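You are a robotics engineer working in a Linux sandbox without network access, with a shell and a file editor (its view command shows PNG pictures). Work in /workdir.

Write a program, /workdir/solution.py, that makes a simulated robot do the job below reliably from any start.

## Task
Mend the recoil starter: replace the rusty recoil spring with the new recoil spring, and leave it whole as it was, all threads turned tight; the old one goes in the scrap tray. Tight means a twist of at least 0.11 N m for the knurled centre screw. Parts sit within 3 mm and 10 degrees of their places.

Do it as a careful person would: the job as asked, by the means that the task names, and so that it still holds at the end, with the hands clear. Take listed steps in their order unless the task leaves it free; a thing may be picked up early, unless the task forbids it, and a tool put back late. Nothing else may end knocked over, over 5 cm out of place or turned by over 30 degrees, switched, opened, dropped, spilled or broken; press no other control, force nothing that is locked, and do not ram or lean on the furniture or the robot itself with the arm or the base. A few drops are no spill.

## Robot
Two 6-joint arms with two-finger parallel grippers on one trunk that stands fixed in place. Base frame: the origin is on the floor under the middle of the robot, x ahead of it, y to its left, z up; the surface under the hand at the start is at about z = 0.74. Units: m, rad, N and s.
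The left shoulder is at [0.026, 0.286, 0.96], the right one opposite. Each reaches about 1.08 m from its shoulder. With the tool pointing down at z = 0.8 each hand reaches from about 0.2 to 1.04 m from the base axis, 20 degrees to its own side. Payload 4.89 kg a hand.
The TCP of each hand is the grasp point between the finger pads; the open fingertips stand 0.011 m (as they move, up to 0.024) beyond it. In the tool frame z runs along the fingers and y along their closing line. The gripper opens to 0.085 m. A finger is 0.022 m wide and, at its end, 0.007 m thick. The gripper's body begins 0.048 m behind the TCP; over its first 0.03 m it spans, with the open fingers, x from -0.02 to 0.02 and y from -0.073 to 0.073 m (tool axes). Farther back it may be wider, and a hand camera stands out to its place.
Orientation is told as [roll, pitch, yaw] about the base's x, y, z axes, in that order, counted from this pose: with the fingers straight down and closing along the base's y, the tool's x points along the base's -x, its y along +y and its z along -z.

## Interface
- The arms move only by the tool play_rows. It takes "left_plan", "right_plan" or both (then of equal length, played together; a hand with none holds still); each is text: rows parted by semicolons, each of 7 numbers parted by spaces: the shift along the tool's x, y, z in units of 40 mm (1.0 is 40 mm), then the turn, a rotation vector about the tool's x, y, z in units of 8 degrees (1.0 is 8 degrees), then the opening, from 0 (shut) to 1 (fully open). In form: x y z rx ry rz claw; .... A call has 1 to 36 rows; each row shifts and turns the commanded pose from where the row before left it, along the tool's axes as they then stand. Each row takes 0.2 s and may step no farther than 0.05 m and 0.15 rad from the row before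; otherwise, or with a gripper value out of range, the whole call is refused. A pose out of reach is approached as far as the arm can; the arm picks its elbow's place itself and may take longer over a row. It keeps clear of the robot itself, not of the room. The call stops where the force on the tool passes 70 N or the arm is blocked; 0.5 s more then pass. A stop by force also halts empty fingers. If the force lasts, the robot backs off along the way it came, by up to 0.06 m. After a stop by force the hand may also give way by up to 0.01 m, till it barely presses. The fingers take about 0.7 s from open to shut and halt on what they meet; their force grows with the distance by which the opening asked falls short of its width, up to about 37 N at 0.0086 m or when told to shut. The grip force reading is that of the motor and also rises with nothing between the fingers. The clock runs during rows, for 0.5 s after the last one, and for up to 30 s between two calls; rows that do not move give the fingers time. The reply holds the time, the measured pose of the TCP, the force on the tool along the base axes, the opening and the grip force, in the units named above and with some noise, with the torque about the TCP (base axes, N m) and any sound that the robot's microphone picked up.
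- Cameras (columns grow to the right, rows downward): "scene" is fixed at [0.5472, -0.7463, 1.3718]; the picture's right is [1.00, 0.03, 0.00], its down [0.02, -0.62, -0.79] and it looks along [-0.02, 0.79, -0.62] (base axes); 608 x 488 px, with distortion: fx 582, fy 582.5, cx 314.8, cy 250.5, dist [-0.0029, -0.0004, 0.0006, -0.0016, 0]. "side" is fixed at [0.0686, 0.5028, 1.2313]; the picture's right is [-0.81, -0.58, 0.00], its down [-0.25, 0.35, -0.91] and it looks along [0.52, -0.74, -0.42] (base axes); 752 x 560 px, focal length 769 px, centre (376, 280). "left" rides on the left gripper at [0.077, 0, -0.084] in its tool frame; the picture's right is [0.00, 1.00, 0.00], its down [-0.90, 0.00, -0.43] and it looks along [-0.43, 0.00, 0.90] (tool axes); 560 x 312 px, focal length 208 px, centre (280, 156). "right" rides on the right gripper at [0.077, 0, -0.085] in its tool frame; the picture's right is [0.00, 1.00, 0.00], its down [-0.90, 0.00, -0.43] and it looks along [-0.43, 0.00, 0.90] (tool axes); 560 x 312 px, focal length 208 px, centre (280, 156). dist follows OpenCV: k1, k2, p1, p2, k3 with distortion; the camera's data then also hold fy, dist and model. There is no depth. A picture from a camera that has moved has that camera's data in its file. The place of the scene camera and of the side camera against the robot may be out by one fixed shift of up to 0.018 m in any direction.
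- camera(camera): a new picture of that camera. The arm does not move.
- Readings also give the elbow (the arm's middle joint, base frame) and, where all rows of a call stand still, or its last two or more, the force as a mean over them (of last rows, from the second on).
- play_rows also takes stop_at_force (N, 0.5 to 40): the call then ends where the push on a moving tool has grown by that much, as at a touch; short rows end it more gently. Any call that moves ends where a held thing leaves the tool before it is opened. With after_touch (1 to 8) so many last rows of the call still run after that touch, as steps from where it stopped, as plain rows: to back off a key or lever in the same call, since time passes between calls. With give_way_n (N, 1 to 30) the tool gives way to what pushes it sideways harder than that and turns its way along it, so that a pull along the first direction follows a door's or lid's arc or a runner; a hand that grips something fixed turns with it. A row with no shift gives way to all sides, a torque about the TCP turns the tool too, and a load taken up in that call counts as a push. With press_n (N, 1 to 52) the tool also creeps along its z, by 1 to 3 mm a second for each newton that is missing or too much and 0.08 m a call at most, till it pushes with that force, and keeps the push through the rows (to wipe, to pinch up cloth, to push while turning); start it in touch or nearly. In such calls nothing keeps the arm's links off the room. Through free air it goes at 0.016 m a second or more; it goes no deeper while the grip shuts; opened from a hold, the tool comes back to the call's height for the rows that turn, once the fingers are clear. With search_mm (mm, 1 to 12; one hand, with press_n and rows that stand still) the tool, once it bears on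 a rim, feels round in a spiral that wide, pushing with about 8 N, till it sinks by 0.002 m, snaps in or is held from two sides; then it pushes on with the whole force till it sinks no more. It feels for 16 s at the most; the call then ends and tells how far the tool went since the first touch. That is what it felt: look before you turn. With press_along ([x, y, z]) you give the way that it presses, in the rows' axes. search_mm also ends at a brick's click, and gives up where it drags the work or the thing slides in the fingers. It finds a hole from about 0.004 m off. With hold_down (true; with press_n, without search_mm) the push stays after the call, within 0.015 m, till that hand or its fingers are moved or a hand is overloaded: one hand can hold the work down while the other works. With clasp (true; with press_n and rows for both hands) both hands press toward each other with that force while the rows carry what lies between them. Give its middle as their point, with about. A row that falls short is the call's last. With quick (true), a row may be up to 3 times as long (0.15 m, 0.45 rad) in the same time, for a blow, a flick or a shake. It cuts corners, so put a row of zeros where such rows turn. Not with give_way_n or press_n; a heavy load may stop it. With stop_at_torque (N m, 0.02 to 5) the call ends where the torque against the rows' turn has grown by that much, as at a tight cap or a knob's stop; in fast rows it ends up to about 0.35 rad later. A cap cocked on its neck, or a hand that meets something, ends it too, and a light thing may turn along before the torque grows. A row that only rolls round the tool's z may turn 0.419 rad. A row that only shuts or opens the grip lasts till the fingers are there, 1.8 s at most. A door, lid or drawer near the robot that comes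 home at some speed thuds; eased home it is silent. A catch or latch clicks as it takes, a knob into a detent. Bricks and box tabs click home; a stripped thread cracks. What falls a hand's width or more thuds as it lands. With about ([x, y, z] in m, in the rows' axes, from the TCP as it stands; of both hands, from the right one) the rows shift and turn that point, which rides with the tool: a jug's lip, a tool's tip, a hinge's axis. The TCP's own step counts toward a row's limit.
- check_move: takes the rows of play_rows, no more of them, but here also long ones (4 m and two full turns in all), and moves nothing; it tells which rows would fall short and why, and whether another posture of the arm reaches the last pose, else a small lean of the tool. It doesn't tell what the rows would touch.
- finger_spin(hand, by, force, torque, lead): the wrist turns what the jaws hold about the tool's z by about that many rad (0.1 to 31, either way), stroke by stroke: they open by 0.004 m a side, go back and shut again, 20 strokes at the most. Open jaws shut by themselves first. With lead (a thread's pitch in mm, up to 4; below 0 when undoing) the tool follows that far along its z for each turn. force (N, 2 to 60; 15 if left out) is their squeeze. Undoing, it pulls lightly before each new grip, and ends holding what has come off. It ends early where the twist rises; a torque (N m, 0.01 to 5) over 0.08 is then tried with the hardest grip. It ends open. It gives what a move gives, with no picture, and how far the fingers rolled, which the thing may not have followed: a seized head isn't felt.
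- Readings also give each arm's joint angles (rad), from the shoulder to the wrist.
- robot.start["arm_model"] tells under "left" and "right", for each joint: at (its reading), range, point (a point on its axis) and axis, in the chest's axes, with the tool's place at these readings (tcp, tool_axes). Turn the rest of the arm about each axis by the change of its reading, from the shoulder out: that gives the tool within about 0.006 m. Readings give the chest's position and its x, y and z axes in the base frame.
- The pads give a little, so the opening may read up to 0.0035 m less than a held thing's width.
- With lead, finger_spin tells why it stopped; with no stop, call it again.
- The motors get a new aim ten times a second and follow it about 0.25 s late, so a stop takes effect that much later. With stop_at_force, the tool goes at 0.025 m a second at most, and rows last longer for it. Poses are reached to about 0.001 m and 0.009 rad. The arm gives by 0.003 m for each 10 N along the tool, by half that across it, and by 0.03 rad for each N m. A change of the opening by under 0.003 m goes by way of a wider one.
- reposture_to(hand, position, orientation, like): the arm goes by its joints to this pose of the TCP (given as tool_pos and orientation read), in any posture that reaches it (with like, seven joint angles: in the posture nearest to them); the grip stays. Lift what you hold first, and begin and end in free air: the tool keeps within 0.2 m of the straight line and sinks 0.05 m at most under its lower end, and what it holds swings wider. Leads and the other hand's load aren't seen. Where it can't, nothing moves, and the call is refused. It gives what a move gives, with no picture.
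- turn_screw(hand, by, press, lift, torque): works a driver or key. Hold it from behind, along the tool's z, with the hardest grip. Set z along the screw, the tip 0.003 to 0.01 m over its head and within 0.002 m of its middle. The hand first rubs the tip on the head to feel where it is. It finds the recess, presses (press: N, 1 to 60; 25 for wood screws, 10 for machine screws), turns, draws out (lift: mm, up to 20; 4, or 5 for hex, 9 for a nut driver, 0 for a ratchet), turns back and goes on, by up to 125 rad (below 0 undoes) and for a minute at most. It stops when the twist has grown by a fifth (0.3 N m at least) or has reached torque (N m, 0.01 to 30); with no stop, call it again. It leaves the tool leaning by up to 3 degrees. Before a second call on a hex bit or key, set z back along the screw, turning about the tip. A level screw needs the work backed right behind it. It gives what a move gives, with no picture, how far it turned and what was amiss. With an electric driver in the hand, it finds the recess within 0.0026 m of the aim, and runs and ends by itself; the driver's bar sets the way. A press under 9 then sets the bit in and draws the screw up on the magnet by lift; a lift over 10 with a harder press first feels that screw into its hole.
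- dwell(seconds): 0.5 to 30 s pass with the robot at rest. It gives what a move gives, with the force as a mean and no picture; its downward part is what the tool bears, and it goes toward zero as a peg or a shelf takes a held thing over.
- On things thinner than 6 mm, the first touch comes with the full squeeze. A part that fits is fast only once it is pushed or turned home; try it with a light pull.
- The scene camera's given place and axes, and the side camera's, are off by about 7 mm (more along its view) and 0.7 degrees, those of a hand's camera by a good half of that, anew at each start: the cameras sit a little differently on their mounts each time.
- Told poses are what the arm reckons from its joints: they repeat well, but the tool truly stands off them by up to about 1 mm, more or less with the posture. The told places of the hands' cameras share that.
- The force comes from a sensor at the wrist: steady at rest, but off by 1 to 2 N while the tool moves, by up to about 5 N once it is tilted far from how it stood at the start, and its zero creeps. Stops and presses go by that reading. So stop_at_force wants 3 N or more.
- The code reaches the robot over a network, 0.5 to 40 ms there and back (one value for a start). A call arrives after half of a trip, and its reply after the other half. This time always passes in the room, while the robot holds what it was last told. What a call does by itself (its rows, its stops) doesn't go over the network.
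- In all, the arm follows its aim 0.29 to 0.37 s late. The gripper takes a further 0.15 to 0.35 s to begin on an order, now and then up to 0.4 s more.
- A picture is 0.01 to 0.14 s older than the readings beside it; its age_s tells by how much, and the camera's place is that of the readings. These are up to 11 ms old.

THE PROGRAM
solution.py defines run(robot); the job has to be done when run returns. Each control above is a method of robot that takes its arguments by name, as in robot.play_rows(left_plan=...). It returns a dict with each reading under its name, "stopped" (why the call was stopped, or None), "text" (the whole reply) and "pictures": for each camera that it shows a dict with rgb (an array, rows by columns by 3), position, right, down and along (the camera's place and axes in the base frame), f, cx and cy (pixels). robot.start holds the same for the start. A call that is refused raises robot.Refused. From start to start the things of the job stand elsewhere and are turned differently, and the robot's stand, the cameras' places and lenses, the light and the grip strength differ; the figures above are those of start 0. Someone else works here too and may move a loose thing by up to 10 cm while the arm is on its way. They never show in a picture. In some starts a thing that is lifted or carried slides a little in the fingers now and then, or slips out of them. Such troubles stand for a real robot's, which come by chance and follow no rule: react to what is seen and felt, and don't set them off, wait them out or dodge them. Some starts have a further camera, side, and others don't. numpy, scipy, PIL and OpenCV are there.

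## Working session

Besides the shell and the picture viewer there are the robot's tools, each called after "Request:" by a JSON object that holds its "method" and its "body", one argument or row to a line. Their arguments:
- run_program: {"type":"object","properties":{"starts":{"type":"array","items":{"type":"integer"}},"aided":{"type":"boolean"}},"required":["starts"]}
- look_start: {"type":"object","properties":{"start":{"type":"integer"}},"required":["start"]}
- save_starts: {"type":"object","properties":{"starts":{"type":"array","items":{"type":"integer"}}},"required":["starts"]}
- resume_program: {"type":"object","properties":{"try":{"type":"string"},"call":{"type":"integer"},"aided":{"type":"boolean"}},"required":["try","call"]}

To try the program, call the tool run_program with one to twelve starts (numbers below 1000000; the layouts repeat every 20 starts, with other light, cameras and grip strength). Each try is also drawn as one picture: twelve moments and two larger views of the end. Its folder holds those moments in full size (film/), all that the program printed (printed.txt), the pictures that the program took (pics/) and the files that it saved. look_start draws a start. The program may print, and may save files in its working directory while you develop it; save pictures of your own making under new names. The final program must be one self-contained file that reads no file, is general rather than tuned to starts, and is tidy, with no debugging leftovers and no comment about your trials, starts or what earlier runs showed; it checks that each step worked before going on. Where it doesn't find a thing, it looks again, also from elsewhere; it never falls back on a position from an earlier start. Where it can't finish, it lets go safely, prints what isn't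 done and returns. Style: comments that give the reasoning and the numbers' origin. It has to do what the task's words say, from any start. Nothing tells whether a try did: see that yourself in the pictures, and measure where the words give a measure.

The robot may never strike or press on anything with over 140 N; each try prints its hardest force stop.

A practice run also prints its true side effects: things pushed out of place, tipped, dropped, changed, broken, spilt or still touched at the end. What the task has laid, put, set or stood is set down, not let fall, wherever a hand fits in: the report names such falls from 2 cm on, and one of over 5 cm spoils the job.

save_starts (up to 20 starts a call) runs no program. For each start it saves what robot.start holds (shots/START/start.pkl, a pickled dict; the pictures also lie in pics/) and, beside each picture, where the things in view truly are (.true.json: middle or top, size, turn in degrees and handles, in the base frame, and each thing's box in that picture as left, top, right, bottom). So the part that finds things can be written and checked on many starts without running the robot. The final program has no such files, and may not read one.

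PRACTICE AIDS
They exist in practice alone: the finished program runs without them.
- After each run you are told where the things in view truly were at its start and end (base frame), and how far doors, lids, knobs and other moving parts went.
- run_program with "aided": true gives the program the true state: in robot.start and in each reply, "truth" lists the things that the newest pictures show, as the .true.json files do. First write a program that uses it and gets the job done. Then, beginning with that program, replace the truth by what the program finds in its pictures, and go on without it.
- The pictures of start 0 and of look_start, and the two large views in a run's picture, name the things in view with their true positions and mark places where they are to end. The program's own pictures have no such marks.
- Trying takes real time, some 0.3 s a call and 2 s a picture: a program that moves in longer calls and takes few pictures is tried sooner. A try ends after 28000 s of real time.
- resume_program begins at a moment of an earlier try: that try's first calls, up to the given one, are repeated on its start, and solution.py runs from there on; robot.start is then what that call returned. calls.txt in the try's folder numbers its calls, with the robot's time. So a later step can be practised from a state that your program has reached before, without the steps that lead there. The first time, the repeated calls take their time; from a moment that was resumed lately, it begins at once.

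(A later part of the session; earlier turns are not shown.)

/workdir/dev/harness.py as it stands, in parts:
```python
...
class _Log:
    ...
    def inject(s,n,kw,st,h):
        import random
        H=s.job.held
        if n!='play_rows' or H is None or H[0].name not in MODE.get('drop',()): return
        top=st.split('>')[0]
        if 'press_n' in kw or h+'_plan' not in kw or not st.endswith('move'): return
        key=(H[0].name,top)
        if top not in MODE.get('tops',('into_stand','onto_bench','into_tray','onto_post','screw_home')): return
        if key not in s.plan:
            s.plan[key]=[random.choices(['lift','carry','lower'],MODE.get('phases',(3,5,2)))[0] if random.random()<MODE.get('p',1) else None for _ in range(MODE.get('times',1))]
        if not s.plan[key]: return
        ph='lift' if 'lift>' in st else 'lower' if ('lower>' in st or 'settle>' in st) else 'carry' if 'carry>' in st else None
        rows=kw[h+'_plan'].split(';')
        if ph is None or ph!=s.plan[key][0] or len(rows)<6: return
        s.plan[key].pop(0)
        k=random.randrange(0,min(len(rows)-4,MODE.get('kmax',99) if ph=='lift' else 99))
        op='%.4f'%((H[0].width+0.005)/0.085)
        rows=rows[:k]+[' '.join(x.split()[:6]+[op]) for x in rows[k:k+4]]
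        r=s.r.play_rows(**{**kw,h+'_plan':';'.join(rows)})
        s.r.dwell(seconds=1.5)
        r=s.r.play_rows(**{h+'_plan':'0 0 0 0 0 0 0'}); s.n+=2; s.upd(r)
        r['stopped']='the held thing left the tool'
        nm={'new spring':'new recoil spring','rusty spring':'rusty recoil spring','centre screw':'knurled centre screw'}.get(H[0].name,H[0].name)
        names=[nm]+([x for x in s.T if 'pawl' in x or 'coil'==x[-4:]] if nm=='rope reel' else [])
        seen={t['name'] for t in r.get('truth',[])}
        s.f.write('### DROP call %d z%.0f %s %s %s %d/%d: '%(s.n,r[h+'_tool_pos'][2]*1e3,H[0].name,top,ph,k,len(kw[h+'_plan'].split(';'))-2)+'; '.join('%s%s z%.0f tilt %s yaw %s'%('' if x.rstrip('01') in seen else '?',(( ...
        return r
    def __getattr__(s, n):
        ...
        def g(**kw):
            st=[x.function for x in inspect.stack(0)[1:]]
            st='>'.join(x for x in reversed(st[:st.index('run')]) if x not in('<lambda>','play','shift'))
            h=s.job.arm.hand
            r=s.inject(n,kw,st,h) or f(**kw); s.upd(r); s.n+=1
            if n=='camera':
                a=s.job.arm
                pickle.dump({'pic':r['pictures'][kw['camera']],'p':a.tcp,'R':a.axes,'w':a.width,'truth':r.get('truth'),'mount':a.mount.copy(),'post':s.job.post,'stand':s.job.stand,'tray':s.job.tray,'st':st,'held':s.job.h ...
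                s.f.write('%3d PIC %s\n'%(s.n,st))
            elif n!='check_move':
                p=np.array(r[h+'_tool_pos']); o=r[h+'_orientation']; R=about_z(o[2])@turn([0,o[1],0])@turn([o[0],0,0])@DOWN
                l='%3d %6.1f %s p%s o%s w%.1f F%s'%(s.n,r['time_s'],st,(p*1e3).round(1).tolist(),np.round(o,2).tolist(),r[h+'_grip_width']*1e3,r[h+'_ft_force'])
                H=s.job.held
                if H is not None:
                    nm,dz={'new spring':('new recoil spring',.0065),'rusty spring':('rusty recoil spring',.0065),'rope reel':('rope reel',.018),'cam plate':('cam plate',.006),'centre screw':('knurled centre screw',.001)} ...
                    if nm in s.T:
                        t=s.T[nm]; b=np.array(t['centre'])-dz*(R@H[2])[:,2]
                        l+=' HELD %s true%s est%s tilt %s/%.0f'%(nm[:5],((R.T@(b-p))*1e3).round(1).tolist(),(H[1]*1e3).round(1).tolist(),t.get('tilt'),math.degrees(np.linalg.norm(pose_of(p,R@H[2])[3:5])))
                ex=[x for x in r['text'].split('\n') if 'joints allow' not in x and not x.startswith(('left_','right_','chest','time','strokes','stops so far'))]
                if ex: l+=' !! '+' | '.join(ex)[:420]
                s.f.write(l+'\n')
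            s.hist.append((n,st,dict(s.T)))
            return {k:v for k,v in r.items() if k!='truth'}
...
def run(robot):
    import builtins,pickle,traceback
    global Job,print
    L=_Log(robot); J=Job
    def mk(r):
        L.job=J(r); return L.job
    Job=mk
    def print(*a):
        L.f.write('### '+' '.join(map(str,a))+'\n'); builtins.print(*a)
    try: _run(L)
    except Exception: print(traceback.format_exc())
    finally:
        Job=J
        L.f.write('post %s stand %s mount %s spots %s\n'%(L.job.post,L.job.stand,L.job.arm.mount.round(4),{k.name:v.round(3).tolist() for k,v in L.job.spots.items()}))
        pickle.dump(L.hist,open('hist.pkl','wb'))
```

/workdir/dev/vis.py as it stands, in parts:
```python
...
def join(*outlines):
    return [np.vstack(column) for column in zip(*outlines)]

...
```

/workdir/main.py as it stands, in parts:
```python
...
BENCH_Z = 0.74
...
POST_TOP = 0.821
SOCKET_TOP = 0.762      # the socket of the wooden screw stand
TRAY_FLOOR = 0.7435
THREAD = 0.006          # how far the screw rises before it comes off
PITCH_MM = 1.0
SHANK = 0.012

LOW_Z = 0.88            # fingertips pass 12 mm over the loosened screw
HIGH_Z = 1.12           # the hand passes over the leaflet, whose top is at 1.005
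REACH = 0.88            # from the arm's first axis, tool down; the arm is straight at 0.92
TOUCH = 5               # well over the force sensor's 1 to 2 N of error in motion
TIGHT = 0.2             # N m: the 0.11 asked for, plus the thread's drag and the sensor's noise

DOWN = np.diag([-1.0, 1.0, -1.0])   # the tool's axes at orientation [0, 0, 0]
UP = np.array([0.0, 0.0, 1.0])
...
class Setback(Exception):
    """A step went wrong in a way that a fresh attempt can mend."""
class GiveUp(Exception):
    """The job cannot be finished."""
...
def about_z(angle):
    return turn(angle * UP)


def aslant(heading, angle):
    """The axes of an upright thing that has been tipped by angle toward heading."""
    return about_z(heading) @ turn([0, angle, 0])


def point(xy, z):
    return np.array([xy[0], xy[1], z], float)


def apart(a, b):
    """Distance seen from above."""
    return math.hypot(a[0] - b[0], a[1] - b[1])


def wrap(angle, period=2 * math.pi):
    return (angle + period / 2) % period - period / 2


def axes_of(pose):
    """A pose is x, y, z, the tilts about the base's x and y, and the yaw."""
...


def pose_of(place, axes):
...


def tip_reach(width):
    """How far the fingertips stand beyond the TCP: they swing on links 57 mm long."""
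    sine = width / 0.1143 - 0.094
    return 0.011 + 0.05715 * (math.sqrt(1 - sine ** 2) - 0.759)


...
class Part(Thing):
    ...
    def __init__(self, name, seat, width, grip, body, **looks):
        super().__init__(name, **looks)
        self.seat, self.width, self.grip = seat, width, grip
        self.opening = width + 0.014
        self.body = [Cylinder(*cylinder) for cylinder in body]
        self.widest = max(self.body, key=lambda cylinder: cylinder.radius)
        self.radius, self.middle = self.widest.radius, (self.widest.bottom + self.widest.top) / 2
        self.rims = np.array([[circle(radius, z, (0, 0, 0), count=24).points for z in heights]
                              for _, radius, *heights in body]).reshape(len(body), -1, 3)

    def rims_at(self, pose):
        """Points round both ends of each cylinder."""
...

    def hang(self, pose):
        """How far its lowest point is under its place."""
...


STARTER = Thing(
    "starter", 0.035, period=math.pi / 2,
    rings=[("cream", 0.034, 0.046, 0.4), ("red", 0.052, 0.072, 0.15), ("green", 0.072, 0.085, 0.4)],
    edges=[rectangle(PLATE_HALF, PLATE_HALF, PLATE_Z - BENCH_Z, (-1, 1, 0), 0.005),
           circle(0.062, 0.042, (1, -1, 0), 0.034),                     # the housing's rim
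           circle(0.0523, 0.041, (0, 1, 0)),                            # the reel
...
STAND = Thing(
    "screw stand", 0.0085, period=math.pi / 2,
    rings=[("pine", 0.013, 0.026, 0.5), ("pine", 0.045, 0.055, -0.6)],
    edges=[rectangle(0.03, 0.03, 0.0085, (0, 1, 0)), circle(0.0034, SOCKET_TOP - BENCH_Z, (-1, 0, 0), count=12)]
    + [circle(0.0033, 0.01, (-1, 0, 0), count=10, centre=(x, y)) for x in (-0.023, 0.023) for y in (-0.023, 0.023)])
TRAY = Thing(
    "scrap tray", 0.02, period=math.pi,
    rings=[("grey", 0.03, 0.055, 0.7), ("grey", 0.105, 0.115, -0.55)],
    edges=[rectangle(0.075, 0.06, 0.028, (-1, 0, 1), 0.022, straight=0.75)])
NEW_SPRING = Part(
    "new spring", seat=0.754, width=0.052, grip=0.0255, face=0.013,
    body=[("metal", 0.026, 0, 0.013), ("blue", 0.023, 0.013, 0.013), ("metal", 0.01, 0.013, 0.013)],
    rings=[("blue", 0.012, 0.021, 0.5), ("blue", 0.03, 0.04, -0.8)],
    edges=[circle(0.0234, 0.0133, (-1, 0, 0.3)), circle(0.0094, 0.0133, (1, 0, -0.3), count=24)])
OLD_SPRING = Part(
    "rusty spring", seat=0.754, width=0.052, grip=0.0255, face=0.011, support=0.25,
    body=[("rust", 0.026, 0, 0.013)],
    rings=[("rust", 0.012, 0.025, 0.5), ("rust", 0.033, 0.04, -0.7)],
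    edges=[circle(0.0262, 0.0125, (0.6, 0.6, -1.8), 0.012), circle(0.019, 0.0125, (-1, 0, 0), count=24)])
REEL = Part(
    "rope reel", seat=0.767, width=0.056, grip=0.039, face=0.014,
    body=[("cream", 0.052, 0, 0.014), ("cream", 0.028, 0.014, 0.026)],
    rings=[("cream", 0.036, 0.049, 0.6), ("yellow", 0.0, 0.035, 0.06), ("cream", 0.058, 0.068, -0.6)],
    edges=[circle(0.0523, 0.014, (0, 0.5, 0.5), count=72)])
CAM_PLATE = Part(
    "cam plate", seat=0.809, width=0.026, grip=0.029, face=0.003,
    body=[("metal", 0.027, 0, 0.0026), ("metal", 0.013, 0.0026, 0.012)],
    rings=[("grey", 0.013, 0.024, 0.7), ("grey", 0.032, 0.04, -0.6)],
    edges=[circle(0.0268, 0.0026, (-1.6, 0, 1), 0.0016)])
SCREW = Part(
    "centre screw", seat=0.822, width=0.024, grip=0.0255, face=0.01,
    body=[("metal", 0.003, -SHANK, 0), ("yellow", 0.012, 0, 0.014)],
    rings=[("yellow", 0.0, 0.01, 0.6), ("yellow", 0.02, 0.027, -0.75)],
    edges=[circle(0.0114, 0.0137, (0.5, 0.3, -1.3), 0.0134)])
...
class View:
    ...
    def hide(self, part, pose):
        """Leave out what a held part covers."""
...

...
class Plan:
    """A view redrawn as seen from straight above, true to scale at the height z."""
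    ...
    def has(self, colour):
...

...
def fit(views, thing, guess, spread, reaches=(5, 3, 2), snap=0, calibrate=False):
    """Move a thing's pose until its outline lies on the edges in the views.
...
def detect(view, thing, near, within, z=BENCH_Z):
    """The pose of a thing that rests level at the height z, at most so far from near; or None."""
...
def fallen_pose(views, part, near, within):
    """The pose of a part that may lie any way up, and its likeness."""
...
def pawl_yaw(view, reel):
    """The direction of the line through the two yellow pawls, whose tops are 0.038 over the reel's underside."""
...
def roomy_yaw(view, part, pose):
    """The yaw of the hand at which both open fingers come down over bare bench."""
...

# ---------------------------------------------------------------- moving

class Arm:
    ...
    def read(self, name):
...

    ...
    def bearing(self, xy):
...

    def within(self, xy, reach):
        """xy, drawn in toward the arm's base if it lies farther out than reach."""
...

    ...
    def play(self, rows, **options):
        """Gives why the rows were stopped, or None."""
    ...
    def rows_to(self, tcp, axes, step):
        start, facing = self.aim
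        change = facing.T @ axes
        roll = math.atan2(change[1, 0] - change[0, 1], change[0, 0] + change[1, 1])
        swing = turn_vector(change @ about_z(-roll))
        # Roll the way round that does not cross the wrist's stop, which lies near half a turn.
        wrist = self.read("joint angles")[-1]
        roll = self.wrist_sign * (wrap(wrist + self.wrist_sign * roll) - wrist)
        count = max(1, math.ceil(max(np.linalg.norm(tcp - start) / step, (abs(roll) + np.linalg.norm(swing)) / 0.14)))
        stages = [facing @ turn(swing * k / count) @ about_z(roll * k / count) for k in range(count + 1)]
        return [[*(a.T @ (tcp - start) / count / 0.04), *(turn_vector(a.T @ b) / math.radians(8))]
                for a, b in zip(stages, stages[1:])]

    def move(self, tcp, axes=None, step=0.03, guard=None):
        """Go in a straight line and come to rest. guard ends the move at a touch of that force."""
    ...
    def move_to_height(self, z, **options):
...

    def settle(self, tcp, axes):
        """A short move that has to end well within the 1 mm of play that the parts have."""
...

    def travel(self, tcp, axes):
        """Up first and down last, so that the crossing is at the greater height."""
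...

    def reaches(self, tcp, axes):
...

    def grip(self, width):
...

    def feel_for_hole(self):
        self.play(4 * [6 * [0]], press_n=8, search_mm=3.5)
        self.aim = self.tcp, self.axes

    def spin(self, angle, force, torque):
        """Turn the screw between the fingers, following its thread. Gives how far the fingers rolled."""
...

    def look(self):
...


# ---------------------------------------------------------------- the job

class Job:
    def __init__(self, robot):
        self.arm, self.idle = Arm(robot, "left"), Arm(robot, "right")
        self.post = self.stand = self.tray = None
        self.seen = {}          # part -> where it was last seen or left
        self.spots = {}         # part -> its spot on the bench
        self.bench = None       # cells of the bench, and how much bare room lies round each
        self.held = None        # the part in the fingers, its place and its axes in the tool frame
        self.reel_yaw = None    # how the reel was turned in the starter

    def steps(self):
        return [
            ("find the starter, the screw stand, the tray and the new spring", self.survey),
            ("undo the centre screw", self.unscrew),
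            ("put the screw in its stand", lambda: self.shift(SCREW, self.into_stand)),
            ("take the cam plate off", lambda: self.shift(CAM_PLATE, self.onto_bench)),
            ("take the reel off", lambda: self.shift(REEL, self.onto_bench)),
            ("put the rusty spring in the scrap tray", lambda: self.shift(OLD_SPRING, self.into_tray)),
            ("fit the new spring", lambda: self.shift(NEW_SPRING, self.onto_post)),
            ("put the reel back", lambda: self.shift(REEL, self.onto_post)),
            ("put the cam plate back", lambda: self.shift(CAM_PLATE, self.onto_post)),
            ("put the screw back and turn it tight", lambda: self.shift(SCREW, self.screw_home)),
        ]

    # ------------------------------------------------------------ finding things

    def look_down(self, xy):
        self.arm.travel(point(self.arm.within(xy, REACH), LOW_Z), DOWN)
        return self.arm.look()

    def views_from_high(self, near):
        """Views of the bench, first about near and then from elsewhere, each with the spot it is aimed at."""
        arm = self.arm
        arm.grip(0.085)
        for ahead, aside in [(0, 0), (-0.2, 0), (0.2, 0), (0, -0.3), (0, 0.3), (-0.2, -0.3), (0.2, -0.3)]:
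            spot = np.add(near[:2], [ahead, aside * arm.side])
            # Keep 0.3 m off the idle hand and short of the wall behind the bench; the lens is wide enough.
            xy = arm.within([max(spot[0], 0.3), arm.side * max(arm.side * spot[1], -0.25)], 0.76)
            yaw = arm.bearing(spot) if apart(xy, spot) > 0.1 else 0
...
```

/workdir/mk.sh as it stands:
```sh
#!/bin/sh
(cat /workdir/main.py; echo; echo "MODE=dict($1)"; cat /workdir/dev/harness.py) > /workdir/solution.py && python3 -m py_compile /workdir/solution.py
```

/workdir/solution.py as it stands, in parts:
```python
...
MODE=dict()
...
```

View /workdir/m.png

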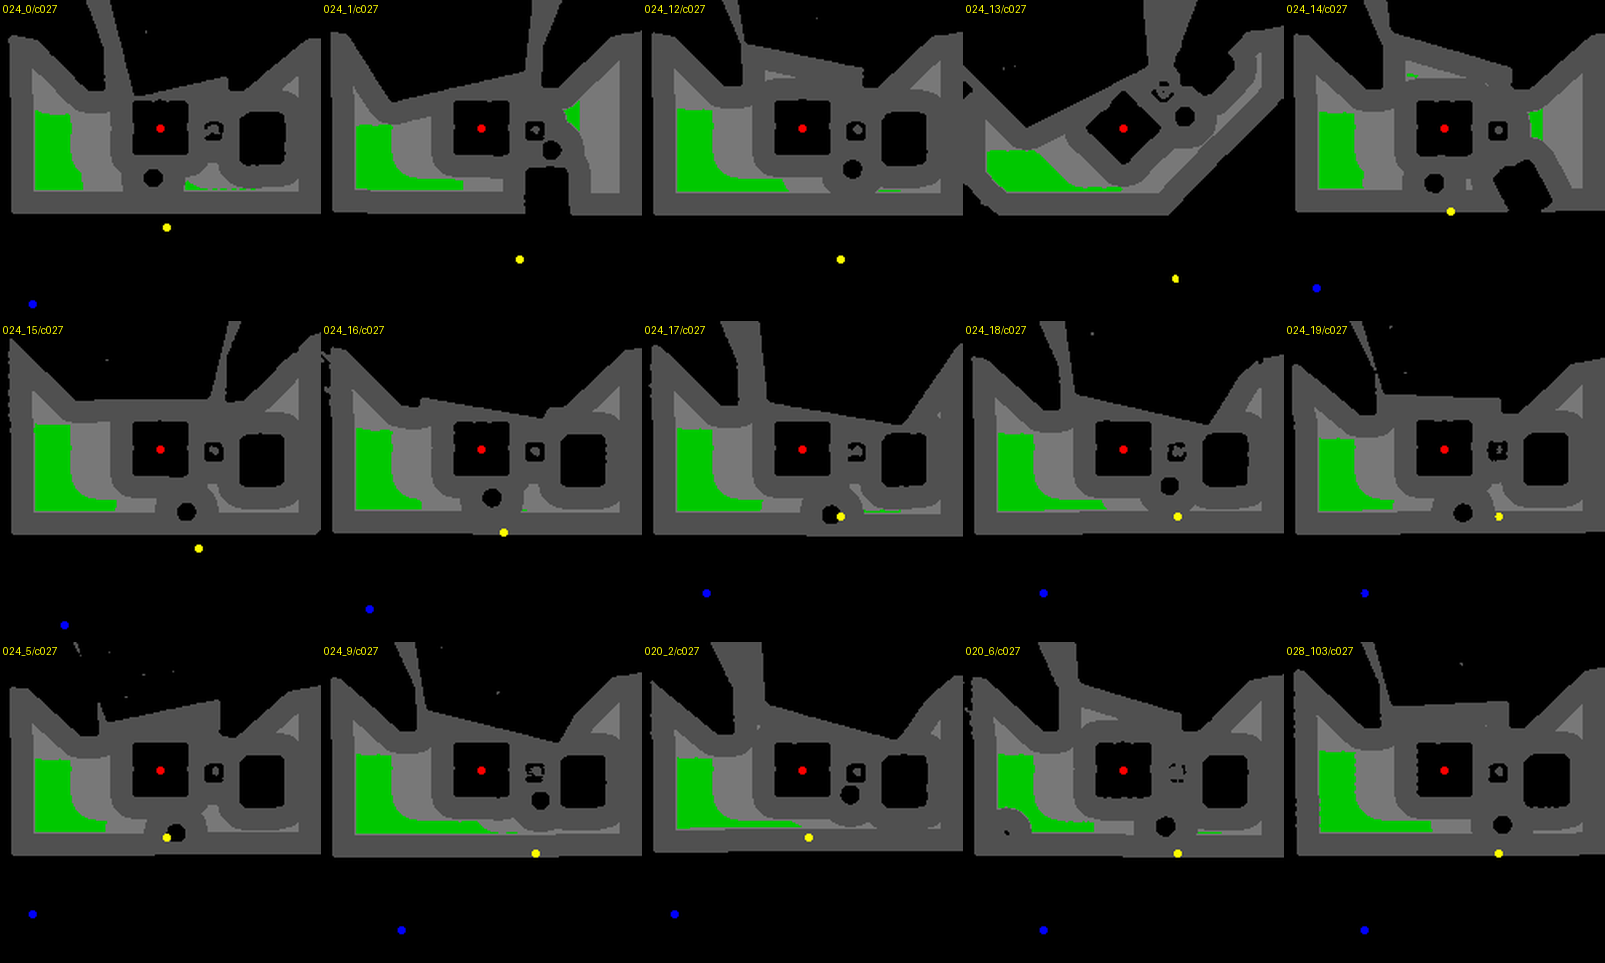

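```bash
cd /workdir && python3 - <<'EOF'
s=open('main.py').read()
def rep(a,b,n=1):
    global s
    assert s.count(a)==n,(a,s.count(a))
    s=s.replace(a,b)
rep('''        roll = self.wrist_sign * (wrap(wrist + self.wrist_sign * roll) - wrist)
''','''        roll = self.wrist_sign * (np.clip(wrap(wrist + self.wrist_sign * roll), -3, 3) - wrist)
''')
rep('''        self.play(4 * [6 * [0]], press_n=8, search_mm=3.5)
''','''        self.play(4 * [6 * [0]], press_n=8, search_mm=3.5, press_along=(-UP @ self.axes).tolist())
''')
rep('''        self.radius, self.middle =''','''        self.handle = min(self.body, key=lambda cylinder: abs(2 * cylinder.radius - width))
        self.radius, self.middle =''')
rep('''face=0.01,
    body=[("metal", 0.003''','''face=0.01, support=0.45,
    body=[("metal", 0.003''')
rep('''def tip_reach(width):''','''def slant_of(pose):
    """Toward where, and how far, a thing is tipped."""
    x, y, z = axes_of(pose)[:, 2]
    return math.atan2(y, x), math.atan2(math.hypot(x, y), z)


def tip_reach(width):''')
rep('''# ---------------------------------------------------------------- moving
''','''def fallen_grip(part, pose, axes, later_up):
    """Where the TCP goes to take a fallen part with the tool's axes so, and how wide the part is there.
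    later_up is the direction that will point up when the part is put down."""
    rims = part.rims_at(pose)
    from_its_top = axes_of(pose)[:, 2] @ axes[:, 2] < -0.8
    held = rims[part.body.index(part.handle if from_its_top else part.widest)]
    across = (held if from_its_top else rims.reshape(-1, 3)) @ axes[:, 1]
    width = np.ptp(across)
    tip = held.mean(0) + 0.006 * axes[:, 2]     # the pads reach past its middle
    tip += axes[:, 1] * (across.min() + width / 2 - tip @ axes[:, 1])
    # The corners of the open fingertips stay 2.5 mm over what the part rests on, now and later.
    for up, bottom in ((later_up, (held @ later_up).min()), (UP, rims[..., 2].min())):
        corner = tip @ up - abs(up @ axes[:, :2]) @ [0.011, width / 2 + 0.014]
        tip += up * max(0, bottom + 0.0025 - corner)
    return tip - tip_reach(width) * axes[:, 2], width


# ---------------------------------------------------------------- moving
''')
head=s[:s.index('# ---------------------------------------------------------------- the job')]
job='''# ---------------------------------------------------------------- the job

# A part in the fingers: its place and its axes in the tool frame, and the opening that it fills.
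Grip = namedtuple("Grip", "part place axes width")


class Job:
    def __init__(self, robot):
        self.arm, self.idle = Arm(robot, "left"), Arm(robot, "right")
        self.post = self.stand = self.tray = None
        self.seen = {}          # part -> where it was last seen or left
        self.spots = {}         # part -> its spot on the bench
        self.bench = None       # cells of the bench, and how much bare room lies round each
        self.held = None
        self.reel_yaw = None    # how the reel was turned in the starter
        self.raised = 0.0       # how far the screw stands off its seat, reckoned from the turns

    def steps(self):
        return [
            ("find the starter, the screw stand, the tray and the new spring", self.survey),
            ("undo the centre screw", self.unscrew),
            ("put the screw in its stand", lambda: self.shift(SCREW, self.into_stand)),
            ("take the cam plate off", lambda: self.shift(CAM_PLATE, self.onto_bench)),
            ("take the reel off", lambda: self.shift(REEL, self.onto_bench)),
            ("put the rusty spring in the scrap tray", lambda: self.shift(OLD_SPRING, self.into_tray)),
            ("fit the new spring", lambda: self.shift(NEW_SPRING, self.onto_post)),
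            ("put the reel back", lambda: self.shift(REEL, self.onto_post)),
            ("put the cam plate back", lambda: self.shift(CAM_PLATE, self.onto_post)),
            ("put the screw back and turn it tight", self.screw_home),
        ]

    # ------------------------------------------------------------ finding things

    def look_down(self, xy, yaw=0.0):
        self.arm.travel(point(self.arm.within(xy, REACH), LOW_Z), about_z(yaw) @ DOWN)
        return self.arm.look()

    def views_from_high(self, near):
        """Views of the bench, first about near and then from elsewhere, each with the spot it is aimed at."""
        arm = self.arm
        arm.grip(0.085)
        for ahead, aside in [(0, 0), (-0.2, 0), (0.2, 0), (0, -0.3), (0, 0.3), (-0.2, -0.3), (0.2, -0.3)]:
            spot = np.add(near[:2], [ahead, aside * arm.side])
            # Keep 0.3 m off the idle hand and short of the wall behind the bench; the lens is wide enough.
            xy = arm.within([max(spot[0], 0.3), arm.side * max(arm.side * spot[1], -0.25)], 0.76)
            yaw = arm.bearing(spot) if apart(xy, spot) > 0.1 else 0
            arm.travel(point(xy, HIGH_Z), about_z(yaw) @ DOWN)
            yield arm.look(), spot

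    def seek(self, thing, near):
        for view, spot in self.views_from_high(near):
            pose = detect(view, thing, spot, 0.4)
            if pose is not None:
                return pose
        raise Setback(f"the {thing.name} is nowhere to be seen")

    def rests(self, part, near):
        """Where a part may stand upright: about which spot, how far from it, and at what height."""
        rests = [(self.post, 0.006, part.seat + THREAD * (part is SCREW))]
        if part is OLD_SPRING:
            rests.append((self.tray, 0.05, TRAY_FLOOR))
        return rests + [(self.stand, 0.006, SOCKET_TOP) if part is SCREW else (near, 0.2, BENCH_Z)]

    def locate(self, part):
        """An upright part's pose and the view that shows it, with the hand over it."""
        for _ in range(3):
            near = self.seen[part]
            view = self.look_down(near)
            # One picture has no depth, so each thing that the part may rest on is tried.
            poses = (detect(view, part, *rest) for rest in self.rests(part, near))
            pose = next((pose for pose in poses if pose is not None), None)
            if pose is None:
                break
            self.seen[part] = pose
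            if apart(pose, near) < 0.02:
                return pose, view
        raise Setback(f"the {part.name} does not stand where it was")

    def beyond(self, xy):
        """How far xy lies past the post, toward the tall leaflet."""
        return (np.asarray(xy)[..., :2] - self.post) @ self.post / np.linalg.norm(self.post)

    def leads(self, part):
        """Where to look closely for a lost part: where it was, then whatever looks like it from high up."""
        near = self.seen[part]
        yield near
        views, tried = [], [near]
        for view, _ in self.views_from_high(near):
            views.append(view)
            pose, alike = fallen_pose(views, part, near, 0.4)
            if alike > 0.35 and min(apart(pose, other) for other in tried) > 0.04:
                tried.append(pose)
                yield pose

    def hunt(self, part):
        """The pose of a part that may lie any way up, seen from three sides, and one of the views."""
        self.arm.grip(0.085)
        for near in self.leads(part):
            for again in (False, True):
                xy = near[:2] - max(0, self.beyond(near) - 0.08) * self.post / np.linalg.norm(self.post)
                views = [self.look_down(xy, yaw) for yaw in (-math.pi / 2, 0, math.pi / 2)]
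                pose, alike = fallen_pose(views, part, near, 0.15)
                if alike < 0.5:
                    break
                if again or apart(pose, near) < 0.03:
                    self.seen[part] = pose
                    return pose, views[1]
                near = pose
        raise Setback(f"the {part.name} is nowhere to be seen")

    def survey(self):
        for arm in (self.arm, self.idle):
            arm.move_to_height(max(HIGH_Z, arm.tcp[2]))
        self.park(self.idle)
        starter = self.seek(STARTER, (0.6, 0.1))
        if starter[1] * self.arm.side < -0.05:      # better reached by the other arm
            self.arm, self.idle = self.idle, self.arm
            self.park(self.idle)
        self.post = starter[:2]
        stand = self.seek(STAND, self.post)
        self.calibrate(starter, stand)
        self.seen = {part: self.post for part in (SCREW, CAM_PLATE, REEL, OLD_SPRING)}
        self.bench = self.map_bench(self.post - [0.1, 0])
        self.tray = self.seek(TRAY, self.stand)
        self.seen[NEW_SPRING] = self.seek(NEW_SPRING, self.post - [0.1, 0])

    @staticmethod
    def park(arm):
        arm.travel(np.array([0.45, 0.55 * arm.side, HIGH_Z + 0.03]), DOWN)

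    def calibrate(self, starter, stand):
        """Find the post and the camera's mount together. The starter is fixed, so whatever
        seems to move as the wrist turns over it, or as the hand steps aside, is the mount's error."""
        arm = self.arm
        views = [self.look_down(starter)]
        starter, _ = fit(views, STARTER, starter, [0.02, 0.02, 0, 0, 0, 0.1], snap=24)
        for yaw in (math.pi / 2, -math.pi / 2):
            arm.travel(point(starter, LOW_Z - 0.01), about_z(yaw) @ DOWN)
            views.append(arm.look())
        views.append(self.look_down((starter[:2] + 2 * stand[:2]) / 3))
        starter, support = fit(views, STARTER, starter, [0.02, 0.02, 0, 0, 0, 0.1], (8, 5, 3, 2, 2), 24, calibrate=True)
        stand = detect(self.look_down(stand), STAND, stand, 0.03)
        if support < 0.6 or stand is None:
            arm.mount[:] = 0
            raise Setback("the close views do not bear out the view from high up")
        self.post, self.stand = starter[:2], stand[:2]

    def map_bench(self, near):
        """Cells of the bench, and how much bare room lies round each."""
        view, spot = next(self.views_from_high(near))
        plan = Plan(view, spot, 0.5, BENCH_Z, cell=0.005)
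        bare = cv2.medianBlur(plan.has("wood").astype(np.uint8), 3)     # knots in the wood are no obstacle
        return plan.xy, cv2.distanceTransform(np.pad(bare, 1), cv2.DIST_L2, 5)[1:-1, 1:-1] * plan.cell

    def roomy_spot(self, xy, room, needed):
        """The cell near the starter that has room for the open hand, on the robot's side of the leaflet."""
        reach = np.linalg.norm(xy - self.arm.base, axis=-1)
        cost = np.linalg.norm(xy - self.post, axis=-1) + 2 * np.maximum(self.beyond(xy) + 0.03, 0)
        cost += 10 * np.maximum(0.1 - room, 0)
        cost[(room < needed) | (reach < 0.3) | (reach > REACH)] = np.inf
        if np.isinf(cost.min()):
            raise GiveUp("there is no room on the bench")
        return xy.reshape(-1, 2)[cost.argmin()]

    def bench_spot(self, part):
        if part not in self.spots:
            xy, room = self.bench
            self.spots[part] = self.roomy_spot(xy, room, part.radius + 0.02)
            np.minimum(room, np.linalg.norm(xy - self.spots[part], axis=-1) - part.radius, out=room)
        return self.spots[part]

    def find_lane(self):
        """A spot in front of the starter where the hand can lean far over to the middle of the bench
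        and some way back: bare from 0.13 m on the arm's side of it to 0.19 m on the other."""
        xy, room = self.map_bench(self.post - [0.25, 0])
        room = np.min([np.roll(room, int(cells * self.arm.side), 1) for cells in (-12, 0, 12, 24)], 0)
        return self.roomy_spot(xy, room * (xy[..., 0] < self.post[0] - 0.15), 0.06)

    # ------------------------------------------------------------ holding things

    def close_on(self, part, pose):
        self.arm.grip(0)
        axes = self.arm.axes
        self.held = Grip(part, axes.T @ (pose[:3] - self.arm.tcp), axes.T @ axes_of(pose), part.width)

    def holding(self):
        """The pads give by up to 3.5 mm. Fingers that have lost a part may shut on the post, 14 mm thick."""
        return self.held is not None and -0.004 < self.arm.width - self.held.width < 0.003

    def check_grip(self):
        if not self.holding():
            raise Setback(f"the {self.held.part.name} is not in the fingers")

    def held_pose(self):
        return pose_of(self.arm.tcp + self.arm.axes @ self.held.place, self.arm.axes @ self.held.axes)

    def hand_for(self, place, axes):
        """The pose of the tool that gives the held part this place and these axes."""
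        tool = axes @ self.held.axes.T
        return place - tool @ self.held.place, tool

    def reach_for(self, part, tcp, axes, short):
        """The last 20 mm to a part, along the fingers; they may stop so much short of their aim."""
        arm = self.arm
        arm.settle(tcp - 0.02 * axes[:, 2], axes)
        arm.move(tcp, axes, guard=TOUCH)
        if (tcp - arm.tcp) @ axes[:, 2] > short:
            raise Setback(f"the fingers met something on their way down to the {part.name}")

    def take(self, part):
        arm = self.arm
        arm.grip(part.opening)
        pose, view = self.locate(part)
        if part is REEL:    # the fingers go on its hub, between the pawls
            yaw = pawl_yaw(view, pose)
        else:
            yaw = roomy_yaw(view, part, pose) if pose[2] == BENCH_Z else 0.0
        # Look again from just above: that is twice as exact, and shows whether it is still there.
        arm.move(point(pose, LOW_Z), about_z(yaw) @ DOWN)
        arm.settle(pose[:3] + (part.grip + 0.035) * UP, about_z(yaw) @ DOWN)
        view = arm.look()
        pose = detect(view, part, pose, 0.008, pose[2])
        if pose is None:
            raise Setback(f"the {part.name} is no longer where it was")
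        if part is OLD_SPRING and apart(pose, self.post) < 0.006:
            pose[:2] = self.post    # rust on red shows poorly, and the post holds it true
        pose[5] = yaw + wrap(pawl_yaw(view, pose) - yaw, math.pi) if part is REEL else yaw
        if part is REEL and self.reel_yaw is None:
            self.reel_yaw = pose[5]
        self.reach_for(part, pose[:3] + part.grip * UP, axes_of(pose) @ DOWN, short=0.003)
        self.close_on(part, pose)
        self.check_grip()

    def lift(self):
        """Straight up, feeling for a snag, till the part passes 12 mm over the post."""
        part, pose = self.held.part, self.held_pose()
        rise = POST_TOP + 0.012 + part.hang(pose) - pose[2]
        if rise > 0.002:
            stopped = self.arm.move_to_height(self.arm.aim[0][2] + rise, guard=3 * TOUCH)
            self.check_grip()
            if stopped:
                raise Setback(f"the {part.name} does not lift freely")

    def carry(self, xy, axes=None):
        """Bring the held part over xy, level unless axes are given.
        It goes gently, as the pawls and the coil lie loose on the reel."""
        self.lift()
        now = self.held_pose()
        self.arm.move(*self.hand_for(point(xy, now[2]), about_z(now[5]) if axes is None else axes), step=0.02)
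        self.check_grip()

    def lower(self, z):
        """Down till the part bears on something. Gives how far above z its place is then."""
        self.arm.move_to_height(self.arm.tcp[2] - (self.held_pose()[2] - z) - 0.005, guard=TOUCH)
        self.check_grip()
        return self.held_pose()[2] - z

    def lower_onto(self, floor):
        return self.lower(floor + self.held.part.hang(self.held_pose()))

    def let_go(self, width):
        if self.held is not None:
            self.seen[self.held.part] = self.held_pose()
        self.held = None
        self.arm.grip(width)

    def release(self):
        self.let_go(self.held.width + 0.014)
        self.arm.move(self.arm.tcp - 0.035 * self.arm.axes[:, 2], guard=2 * TOUCH)

    def expect(self, part, xy, z, within):
        if detect(self.arm.look(), part, xy, within, z) is None:
            raise Setback(f"the {part.name} does not show where it was put")

    def withdraw(self):
        """Set down what is held where it is, open the fingers, which may have shut on the post, and rise."""
        arm = self.arm
        if self.holding():
            arm.move_to_height(BENCH_Z, guard=TOUCH)
        if arm.claw == 0:
            self.let_go(max(arm.width + 0.014, 0.03))
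        if arm.tcp[2] < LOW_Z - 0.002 and arm.move_to_height(LOW_Z, guard=3 * TOUCH):
            raise GiveUp("the hand is caught")

    def shift(self, part, put):
        """Take a part from wherever it is and put it away, afresh after each setback."""
        failed_takes = failed_puts = 0
        for _ in range(12):
            try:
                if self.holding() and failed_puts >= 2:     # the grip itself may be at fault
                    failed_puts = 0
                    self.set_aside()
                if not self.holding():
                    self.withdraw()
                    failed_takes += 1
                    if failed_takes > 2:
                        self.set_upright(part, even_if_level=failed_takes > 3)
                    self.take(part)
                    failed_takes = failed_puts = 0
                return put(part)
            except Setback as setback:
                failed_puts += 1
                print(f"Trying again: {setback}.")
        raise GiveUp(f"the {part.name} could not be put in its place")

    def set_aside(self):
        part = self.held.part
        (self.into_stand if part is SCREW else self.onto_bench)(part)

    # ------------------------------------------------------------ parts that have fallen over

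    def set_upright(self, part, even_if_level):
        """Find a part however it lies, and turn it in stages till it stands on the bench or in its stand."""
        lane, twists = None, [0, math.pi / 2, math.pi / 4, -math.pi / 4]
        for _ in range(8):
            pose, view = self.hunt(part)
            standing = slant_of(pose)[1] < LEVEL and any(
                apart(pose, xy) < within and abs(pose[2] - z) < 0.004 for xy, within, z in self.rests(part, pose))
            if standing and not even_if_level:
                return
            lane = self.find_lane() if lane is None else lane
            try:
                self.turn_over(part, pose, view, lane, twists[0])
                even_if_level, twists = False, sorted(twists, key=abs)
            except Setback as setback:
                print(f"Trying again: {setback}.")
                twists.append(twists.pop(0))    # the fingers may find room another way round
            self.withdraw()
        raise GiveUp(f"the {part.name} cannot be set upright")

    def turn_over(self, part, pose, view, lane, twist):
        """Take a part with the hand leaning toward its top, and put it down leaning the other way.
        Only in the lane is there room to lean far, so a part that needs that is first laid along it."""
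        arm = self.arm
        along = -arm.side * math.pi / 2
        heading, tilt = slant_of(pose)
        middle = pose[:3] + part.middle * axes_of(pose)[:, 2]
        if len(part.body) == 1 and axes_of(pose)[:, 2] @ aslant(along, 0.3)[:, 2] < 0:     # either face may be up
            heading, tilt = heading + math.pi, math.pi - tilt
        in_lane = apart(pose, lane) < 0.04
        if min(tilt, math.pi - tilt) < LEVEL:
            heading, tilt = along if in_lane else roomy_yaw(view, part, pose), math.pi * round(tilt / math.pi)
        if tilt < LEAN_IN_CLUTTER + LEAN_BACK:
            lean, later = min(tilt, LEAN_IN_CLUTTER), 0.0
        elif part is REEL:
            raise GiveUp("the rope reel has fallen over and shed its pawls")
        elif in_lane and abs(wrap(heading - along)) < 0.4 and not twist:
            # A disc on its edge holds the camera higher, so the hand can lean back till the disc topples.
            lean = LEAN_IN_LANE
            later = 0.0 if tilt < lean + LEAN_BACK + LEVEL else tilt - lean - LEAN_BACK * (1.5 if part.radius > 0.02 else 1)
        else:
            lean, later = 0.0, tilt
        if part is REEL:
            twist = wrap(pawl_yaw(view, pose) - heading, math.pi)
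        lying = aslant(heading, tilt)
        pose = pose_of(middle - part.middle * lying[:, 2], lying)
        axes = aslant(heading, lean) @ about_z(twist) @ DOWN
        tcp, width = fallen_grip(part, pose, axes, aslant(heading, tilt - later)[:, 2])
        arm.grip(width + 0.014)
        above = point(tcp - 0.02 * axes[:, 2], max(LOW_Z, tcp[2] + 0.04))
        arm.travel(above, about_z(heading + twist) @ DOWN)
        arm.move(above, axes)
        self.reach_for(part, tcp, axes, short=0.005)
        self.close_on(part, pose)
        if arm.width > 0.008:   # it may have swung round as the fingers shut
            self.held = self.held._replace(width=arm.width)
        self.check_grip()
        if part is SCREW and not later:
            self.insert(part, self.stand, SOCKET_TOP + SHANK, SOCKET_TOP, np.eye(3))
        else:
            self.carry(lane, aslant(along, later))
            self.lower_onto(BENCH_Z - 0.01)
        self.release()

    # ------------------------------------------------------------ putting things away

    def onto_bench(self, part):
        spot = self.bench_spot(part)
        self.carry(spot)
        if self.lower(BENCH_Z) > 0.006:
            del self.spots[part]
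            raise Setback(f"something lies where the {part.name} was to go")
        self.release()
        self.expect(part, spot, BENCH_Z, 0.015)

    def insert(self, part, xy, mouth, seat, axes=None):
        """Lower a part over a post or into a hole, which it meets at the height mouth."""
        self.carry(xy, axes)
        self.arm.settle(*self.hand_for(point(xy, mouth + 0.004), about_z(self.held_pose()[5])))
        for _ in range(4):
            if self.lower(seat) < 0.003:
                return
            self.arm.feel_for_hole()    # it bears on a rim, or on the step of the post
            self.check_grip()
        raise Setback(f"the {part.name} does not go home")

    def into_stand(self, part):
        self.insert(part, self.stand, SOCKET_TOP + SHANK, SOCKET_TOP, np.eye(3))
        self.release()
        self.expect(part, self.stand, SOCKET_TOP, 0.003)

    def onto_post(self, part):
        axes = None
        if part is REEL:    # turned as it was; its two pawls make a half turn the same
            now = self.held_pose()[5]
            axes = about_z(now + wrap(self.reel_yaw - now, math.pi))
        self.insert(part, self.post, POST_TOP, part.seat, axes)
        self.release()
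        self.expect(part, self.post, part.seat, 0.003)

    def tray_approach(self):
        """The held spring's axes, tilted no more than it takes to reach the tray's floor with 15 mm in hand."""
        if apart(self.tray, self.arm.base) < REACH:
            return np.eye(3)
        yaw = self.arm.bearing(self.tray)
        farther = point(self.tray, TRAY_FLOOR) + 0.015 * about_z(yaw)[:, 0]
        for lean in np.arange(0, 0.61, 0.05):
            if self.arm.reaches(*self.hand_for(farther, aslant(yaw, -lean))):
                return aslant(yaw, -lean)
        raise GiveUp("the scrap tray is out of reach")

    def into_tray(self, part):
        arm = self.arm
        self.lift()
        for _ in range(3):      # the tray is loose, so see that it is still under the hand
            self.carry(self.tray, self.tray_approach())
            view = arm.look()
            view.hide(part, self.held_pose())
            tray = detect(view, TRAY, self.tray, 0.15)
            if tray is None:
                self.onto_bench(part)
                self.tray = self.seek(TRAY, self.tray)
                raise Setback("the scrap tray was not where it had been")
            moved, self.tray = apart(tray, self.tray), tray
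            if moved < 0.008:
                break
        if self.lower_onto(TRAY_FLOOR) > 0.008:
            raise Setback("the rusty spring met something above the tray's floor")
        self.release()
        arm.move_to_height(LOW_Z + 0.03)
        view = arm.look()
        tray = detect(view, TRAY, self.tray, 0.15)
        self.tray = self.seek(TRAY, self.tray) if tray is None else tray
        if detect(view, part, self.tray, 0.05, TRAY_FLOOR) is None:
            raise Setback("the rusty spring does not show in the tray")

    # ------------------------------------------------------------ the screw's thread

    def straddle_screw(self):
        """Set the open fingers square about the screw's head, and give its pose.
        The wrist drifts while it spins, so this comes before each spell of turning."""
        self.let_go(SCREW.opening)
        pose = np.array([*self.post, SCREW.seat + np.clip(self.raised, 0, THREAD), 0, 0, 0])
        self.arm.move(point(self.post, self.arm.tcp[2]), DOWN)
        self.arm.settle(pose[:3] + SCREW.grip * UP, DOWN)
        return pose

    def unscrew(self):
        arm = self.arm
        self.withdraw()
        self.look_down(self.post)
        for _ in range(12):
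            pose = self.straddle_screw()
            if self.raised > THREAD:    # it should be free: a light pull tells
                self.close_on(SCREW, pose)
                if not self.holding() or not arm.move_to_height(arm.tcp[2] + 0.005, guard=TOUCH):
                    return
                self.straddle_screw()
            # Past the thread's expected end go on by half turns, so that a free screw is not left rattling.
            angle = float(np.clip((THREAD - self.raised) / RISE_PER_RAD + 3, 3, 31))
            self.raised += arm.spin(-angle, force=30, torque=0.5) * RISE_PER_RAD
            if arm.claw == 0:           # it has come off, and is held
                return self.close_on(SCREW, pose_of(arm.tcp - SCREW.grip * UP, arm.axes @ DOWN))
        raise GiveUp("the centre screw does not come off")

    def bears_twist(self):
        """Twist the screw slowly and feel whether it stands firm at more than the torque asked for."""
        arm = self.arm
        self.close_on(SCREW, self.straddle_screw())
        self.check_grip()
        stopped = arm.play(30 * [[0, 0, 0, 0, 0, 0.02 / math.radians(8)]], stop_at_torque=TIGHT)
        arm.aim = arm.tcp, arm.axes
        self.let_go(SCREW.opening)
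        return "torque" in (stopped or "")

    def screw_home(self):
        arm = self.arm
        if self.raised >= THREAD:
            self.shift(SCREW, lambda part: self.insert(part, self.post, POST_TOP + SHANK, part.seat + THREAD))
            self.raised, self.held, self.seen[SCREW] = THREAD, None, self.post
        for _ in range(8):
            if self.raised < THREAD:
                self.straddle_screw()
            self.raised -= arm.spin(31, force=15, torque=TIGHT) * RISE_PER_RAD
            if "nothing" in (arm.reading["stopped"] or ""):
                self.raised = THREAD
                raise Setback("the screw is not between the fingers")
            if arm.reading["stopped"] and self.raised < 0.0015 and self.bears_twist():
                return
        raise GiveUp("the centre screw does not come tight")

    def finish(self):
        """Set down whatever is still held, and take the hand clear."""
        try:
            if self.holding():
                self.set_aside()
        except (Setback, GiveUp) as trouble:
            print(f"The part in the fingers is set down where it is: {trouble}.")
        self.withdraw()
        self.arm.move_to_height(max(self.arm.tcp[2], 1.0))


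def persist(step):
    for _ in range(2):
        try:
            return step()
        except Setback as setback:
            print(f"Trying again: {setback}.")
    step()


def run(robot):
    job = Job(robot)
    steps = job.steps()
    try:
        while steps:
            persist(steps[0][1])
            steps.pop(0)
        print("The starter is mended, and the rusty spring is in the scrap tray.")
    except (Setback, GiveUp, robot.Refused) as trouble:
        print(f"Stopped: {trouble}. Not done: {'; '.join(name for name, _ in steps)}.")
    try:
        job.finish()
    except (Setback, GiveUp, robot.Refused) as trouble:
        print(f"The hand could not be taken clear: {trouble}.")
'''
s=head+job
rep('''PITCH_MM = 1.0
''','''PITCH_MM = 1.0
RISE_PER_RAD = PITCH_MM / 1000 / (2 * math.pi)
''')
rep('''DOWN = np.diag(''','''LEVEL = math.radians(8)             # a tilt that counts as none: thrice the error of a fallen part's pose
LEAN_IN_CLUTTER = math.radians(35)  # the gripper's body still clears the starter's housing
LEAN_IN_LANE = math.radians(65)     # the gripper's body still clears the bench, with the camera on top
LEAN_BACK = math.radians(30)        # the other way round it is the camera that has to clear the bench

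DOWN = np.diag(''')
open('main.py','w').write(s)
EOF
python3 -m py_compile main.py; python3 -m pyflakes main.py 2>/dev/null; wc -l main.py; sed -n 205,209p runs/024_start9/log.txt | cut -c1-200; grep -n 'left the tool' runs/024_start9/log.txt | cut -c1-150
```

```text
1179 main.py
205  538.4 screw_home>insert>carry>lift>move_to_height>move p[549.3, 5.3, 870.9] o[-0.0, 0.0, 0.0] w23.5 F[-0.2, -0.5, -0.9] HELD knurl true[0.2, -0.2, 24.9] est[0.1, -0.1, 25.2] tilt 0/0
206  541.0 screw_home>insert>carry>move p[559.1, 163.3, 871.1] o[-0.0, 0.0, 0.0] w0.0 F[-0.1, 0.0, 0.5] HELD knurl true[-12.3, -100.7, 120.5] est[0.1, -0.1, 25.2] tilt 90/0 !! stopped in row 11 (left 
### Trying again: stopped in row 11 (left hand): the held thing left the tool; the commanded pose is now the measured one.
207  542.4 withdraw>grip p[559.1, 163.3, 871.0] o[-0.0, 0.0, 0.0] w29.9 F[0.0, -0.2, 0.2] HELD knurl true[-12.3, -100.7, 120.4] est[0.1, -0.1, 25.2] tilt 90/0
208  543.9 withdraw>move_to_height>move p[559.3, 163.4, 880.0] o[-0.0, 0.0, 0.0] w29.9 F[-0.1, -0.5, -0.1]
206:206  541.0 screw_home>insert>carry>move p[559.1, 163.3, 871.1] o[-0.0, 0.0, 0.0] w0.0 F[-0.1, 0.0, 0.5] HELD knurl true[-12.3, -100.7, 120.5] est[
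207:### Trying again: stopped in row 11 (left hand): the held thing left the tool; the commanded pose is now the measured one.
```

```bash
cd /workdir && python3 - <<'EOF'
s=open('main.py').read()
def rep(a,b,n=1):
    global s
    assert s.count(a)==n,(a,s.count(a))
    s=s.replace(a,b)
rep('''            if arm.claw == 0:           # it has come off, and is held
''','''            if arm.claw == 0:           # it has come off, and is held
                self.raised = THREAD
''')
open('main.py','w').write(s)
s=open('dev/harness.py').read()
rep("op='%.4f'%((H[0].width+0.005)/0.085)","op='%.4f'%((H.width+0.005)/0.085)")
rep("""        rows=rows[:k]+[' '""","""        if MODE.get('tip') and ph=='carry':
            a=random.uniform(*MODE['tip'])*random.choice((-1,1)); m=int(abs(a)/0.14)+1; cl=rows[0].split()[6]
            s.r.play_rows(**{h+'_plan':';'.join(rows[:k]+['0 0 0 %.4f 0 0 %s'%(a/m/math.radians(8),cl)]*m+['0 0 0 0 0 0 '+cl]*2)}); s.n+=1
            rows=['0 0 0 0 0 0 0']*6; k=0
        rows=rows[:k]+[' '""")
rep("not in('<lambda>','play','shift')","not in('<lambda>','play','shift','persist','<genexpr>')")
rep("""    global Job,print
""","""    global Job,print,fallen_pose,detect,fit
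    FP,DE,FI=fallen_pose,detect,fit
    sup=[]
    def fit(*a,**k):
        r=FI(*a,**k); sup.append(r[1]); return r
    def detect(view,thing,near,within,z=BENCH_Z):
        sup.clear(); p=DE(view,thing,near,within,z)
        L.f.write('    DET %s z%.3f sup %s off %s\\n'%(thing.name,z,'%.2f'%max(sup) if sup else '-',p is not None and '%.1f'%(apart(p,near)*1e3))); return p
    def fallen_pose(views,part,near,within):
        p,a=FP(views,part,near,within)
        nm,dz={'new spring':('new recoil spring',.0065),'rusty spring':('rusty recoil spring',.0065),'rope reel':('rope reel',.018),'cam plate':('cam plate',.006),'centre screw':('knurled centre screw',.001),'friction coil':('friction coil',.008)}[part.name]
        t=L.T.get(nm)
        pickle.dump((part.name,np.array(near),within,len(views),t),open('f%03d.pkl'%L.n,'wb'))
        L.f.write('### FALLEN %d %s views %d like %.2f '%(L.n,part.name,len(views),a)+('' if p is None or t is None else 'err %s slant %s true %s z%.0f tilt %s'%(((p[:3]+dz*axes_of(p)[:,2]-t['centre'])*1e3).round(1).tolist(),np.degrees(slant_of(p)).round().tolist(),((np.array(t['centre'][:2])-L.job.post)*1e3).round().tolist(),t['centre'][2]*1e3,t.get('tilt')))+'\\n')
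        return p,a
""")
rep("""        L.job=J(r); return L.job
""","""        L.job=J(r)
        if 'steps' in MODE:
            S=L.job.steps(); L.job.steps=lambda:[S[i] if isinstance(i,int) else (i,lambda i=i:eval(i,globals(),{'j':L.job})) for i in MODE['steps']]
        return L.job
""")
rep("""builtins.print(*a)""","""(MODE.get('quiet') and 'Trying' in str(a[0])) or builtins.print(*a)""")
rep("""        Job=J
""","""        Job=J; fallen_pose,detect,fit=FP,DE,FI
""")
open('dev/harness.py','w').write(s)
EOF
./mk.sh "drop=('centre screw',),tops=('into_stand',),phases=(0,1,0),times=1,p=1,quiet=1,steps=[0,1,2]"
```

```text
(no output)
```

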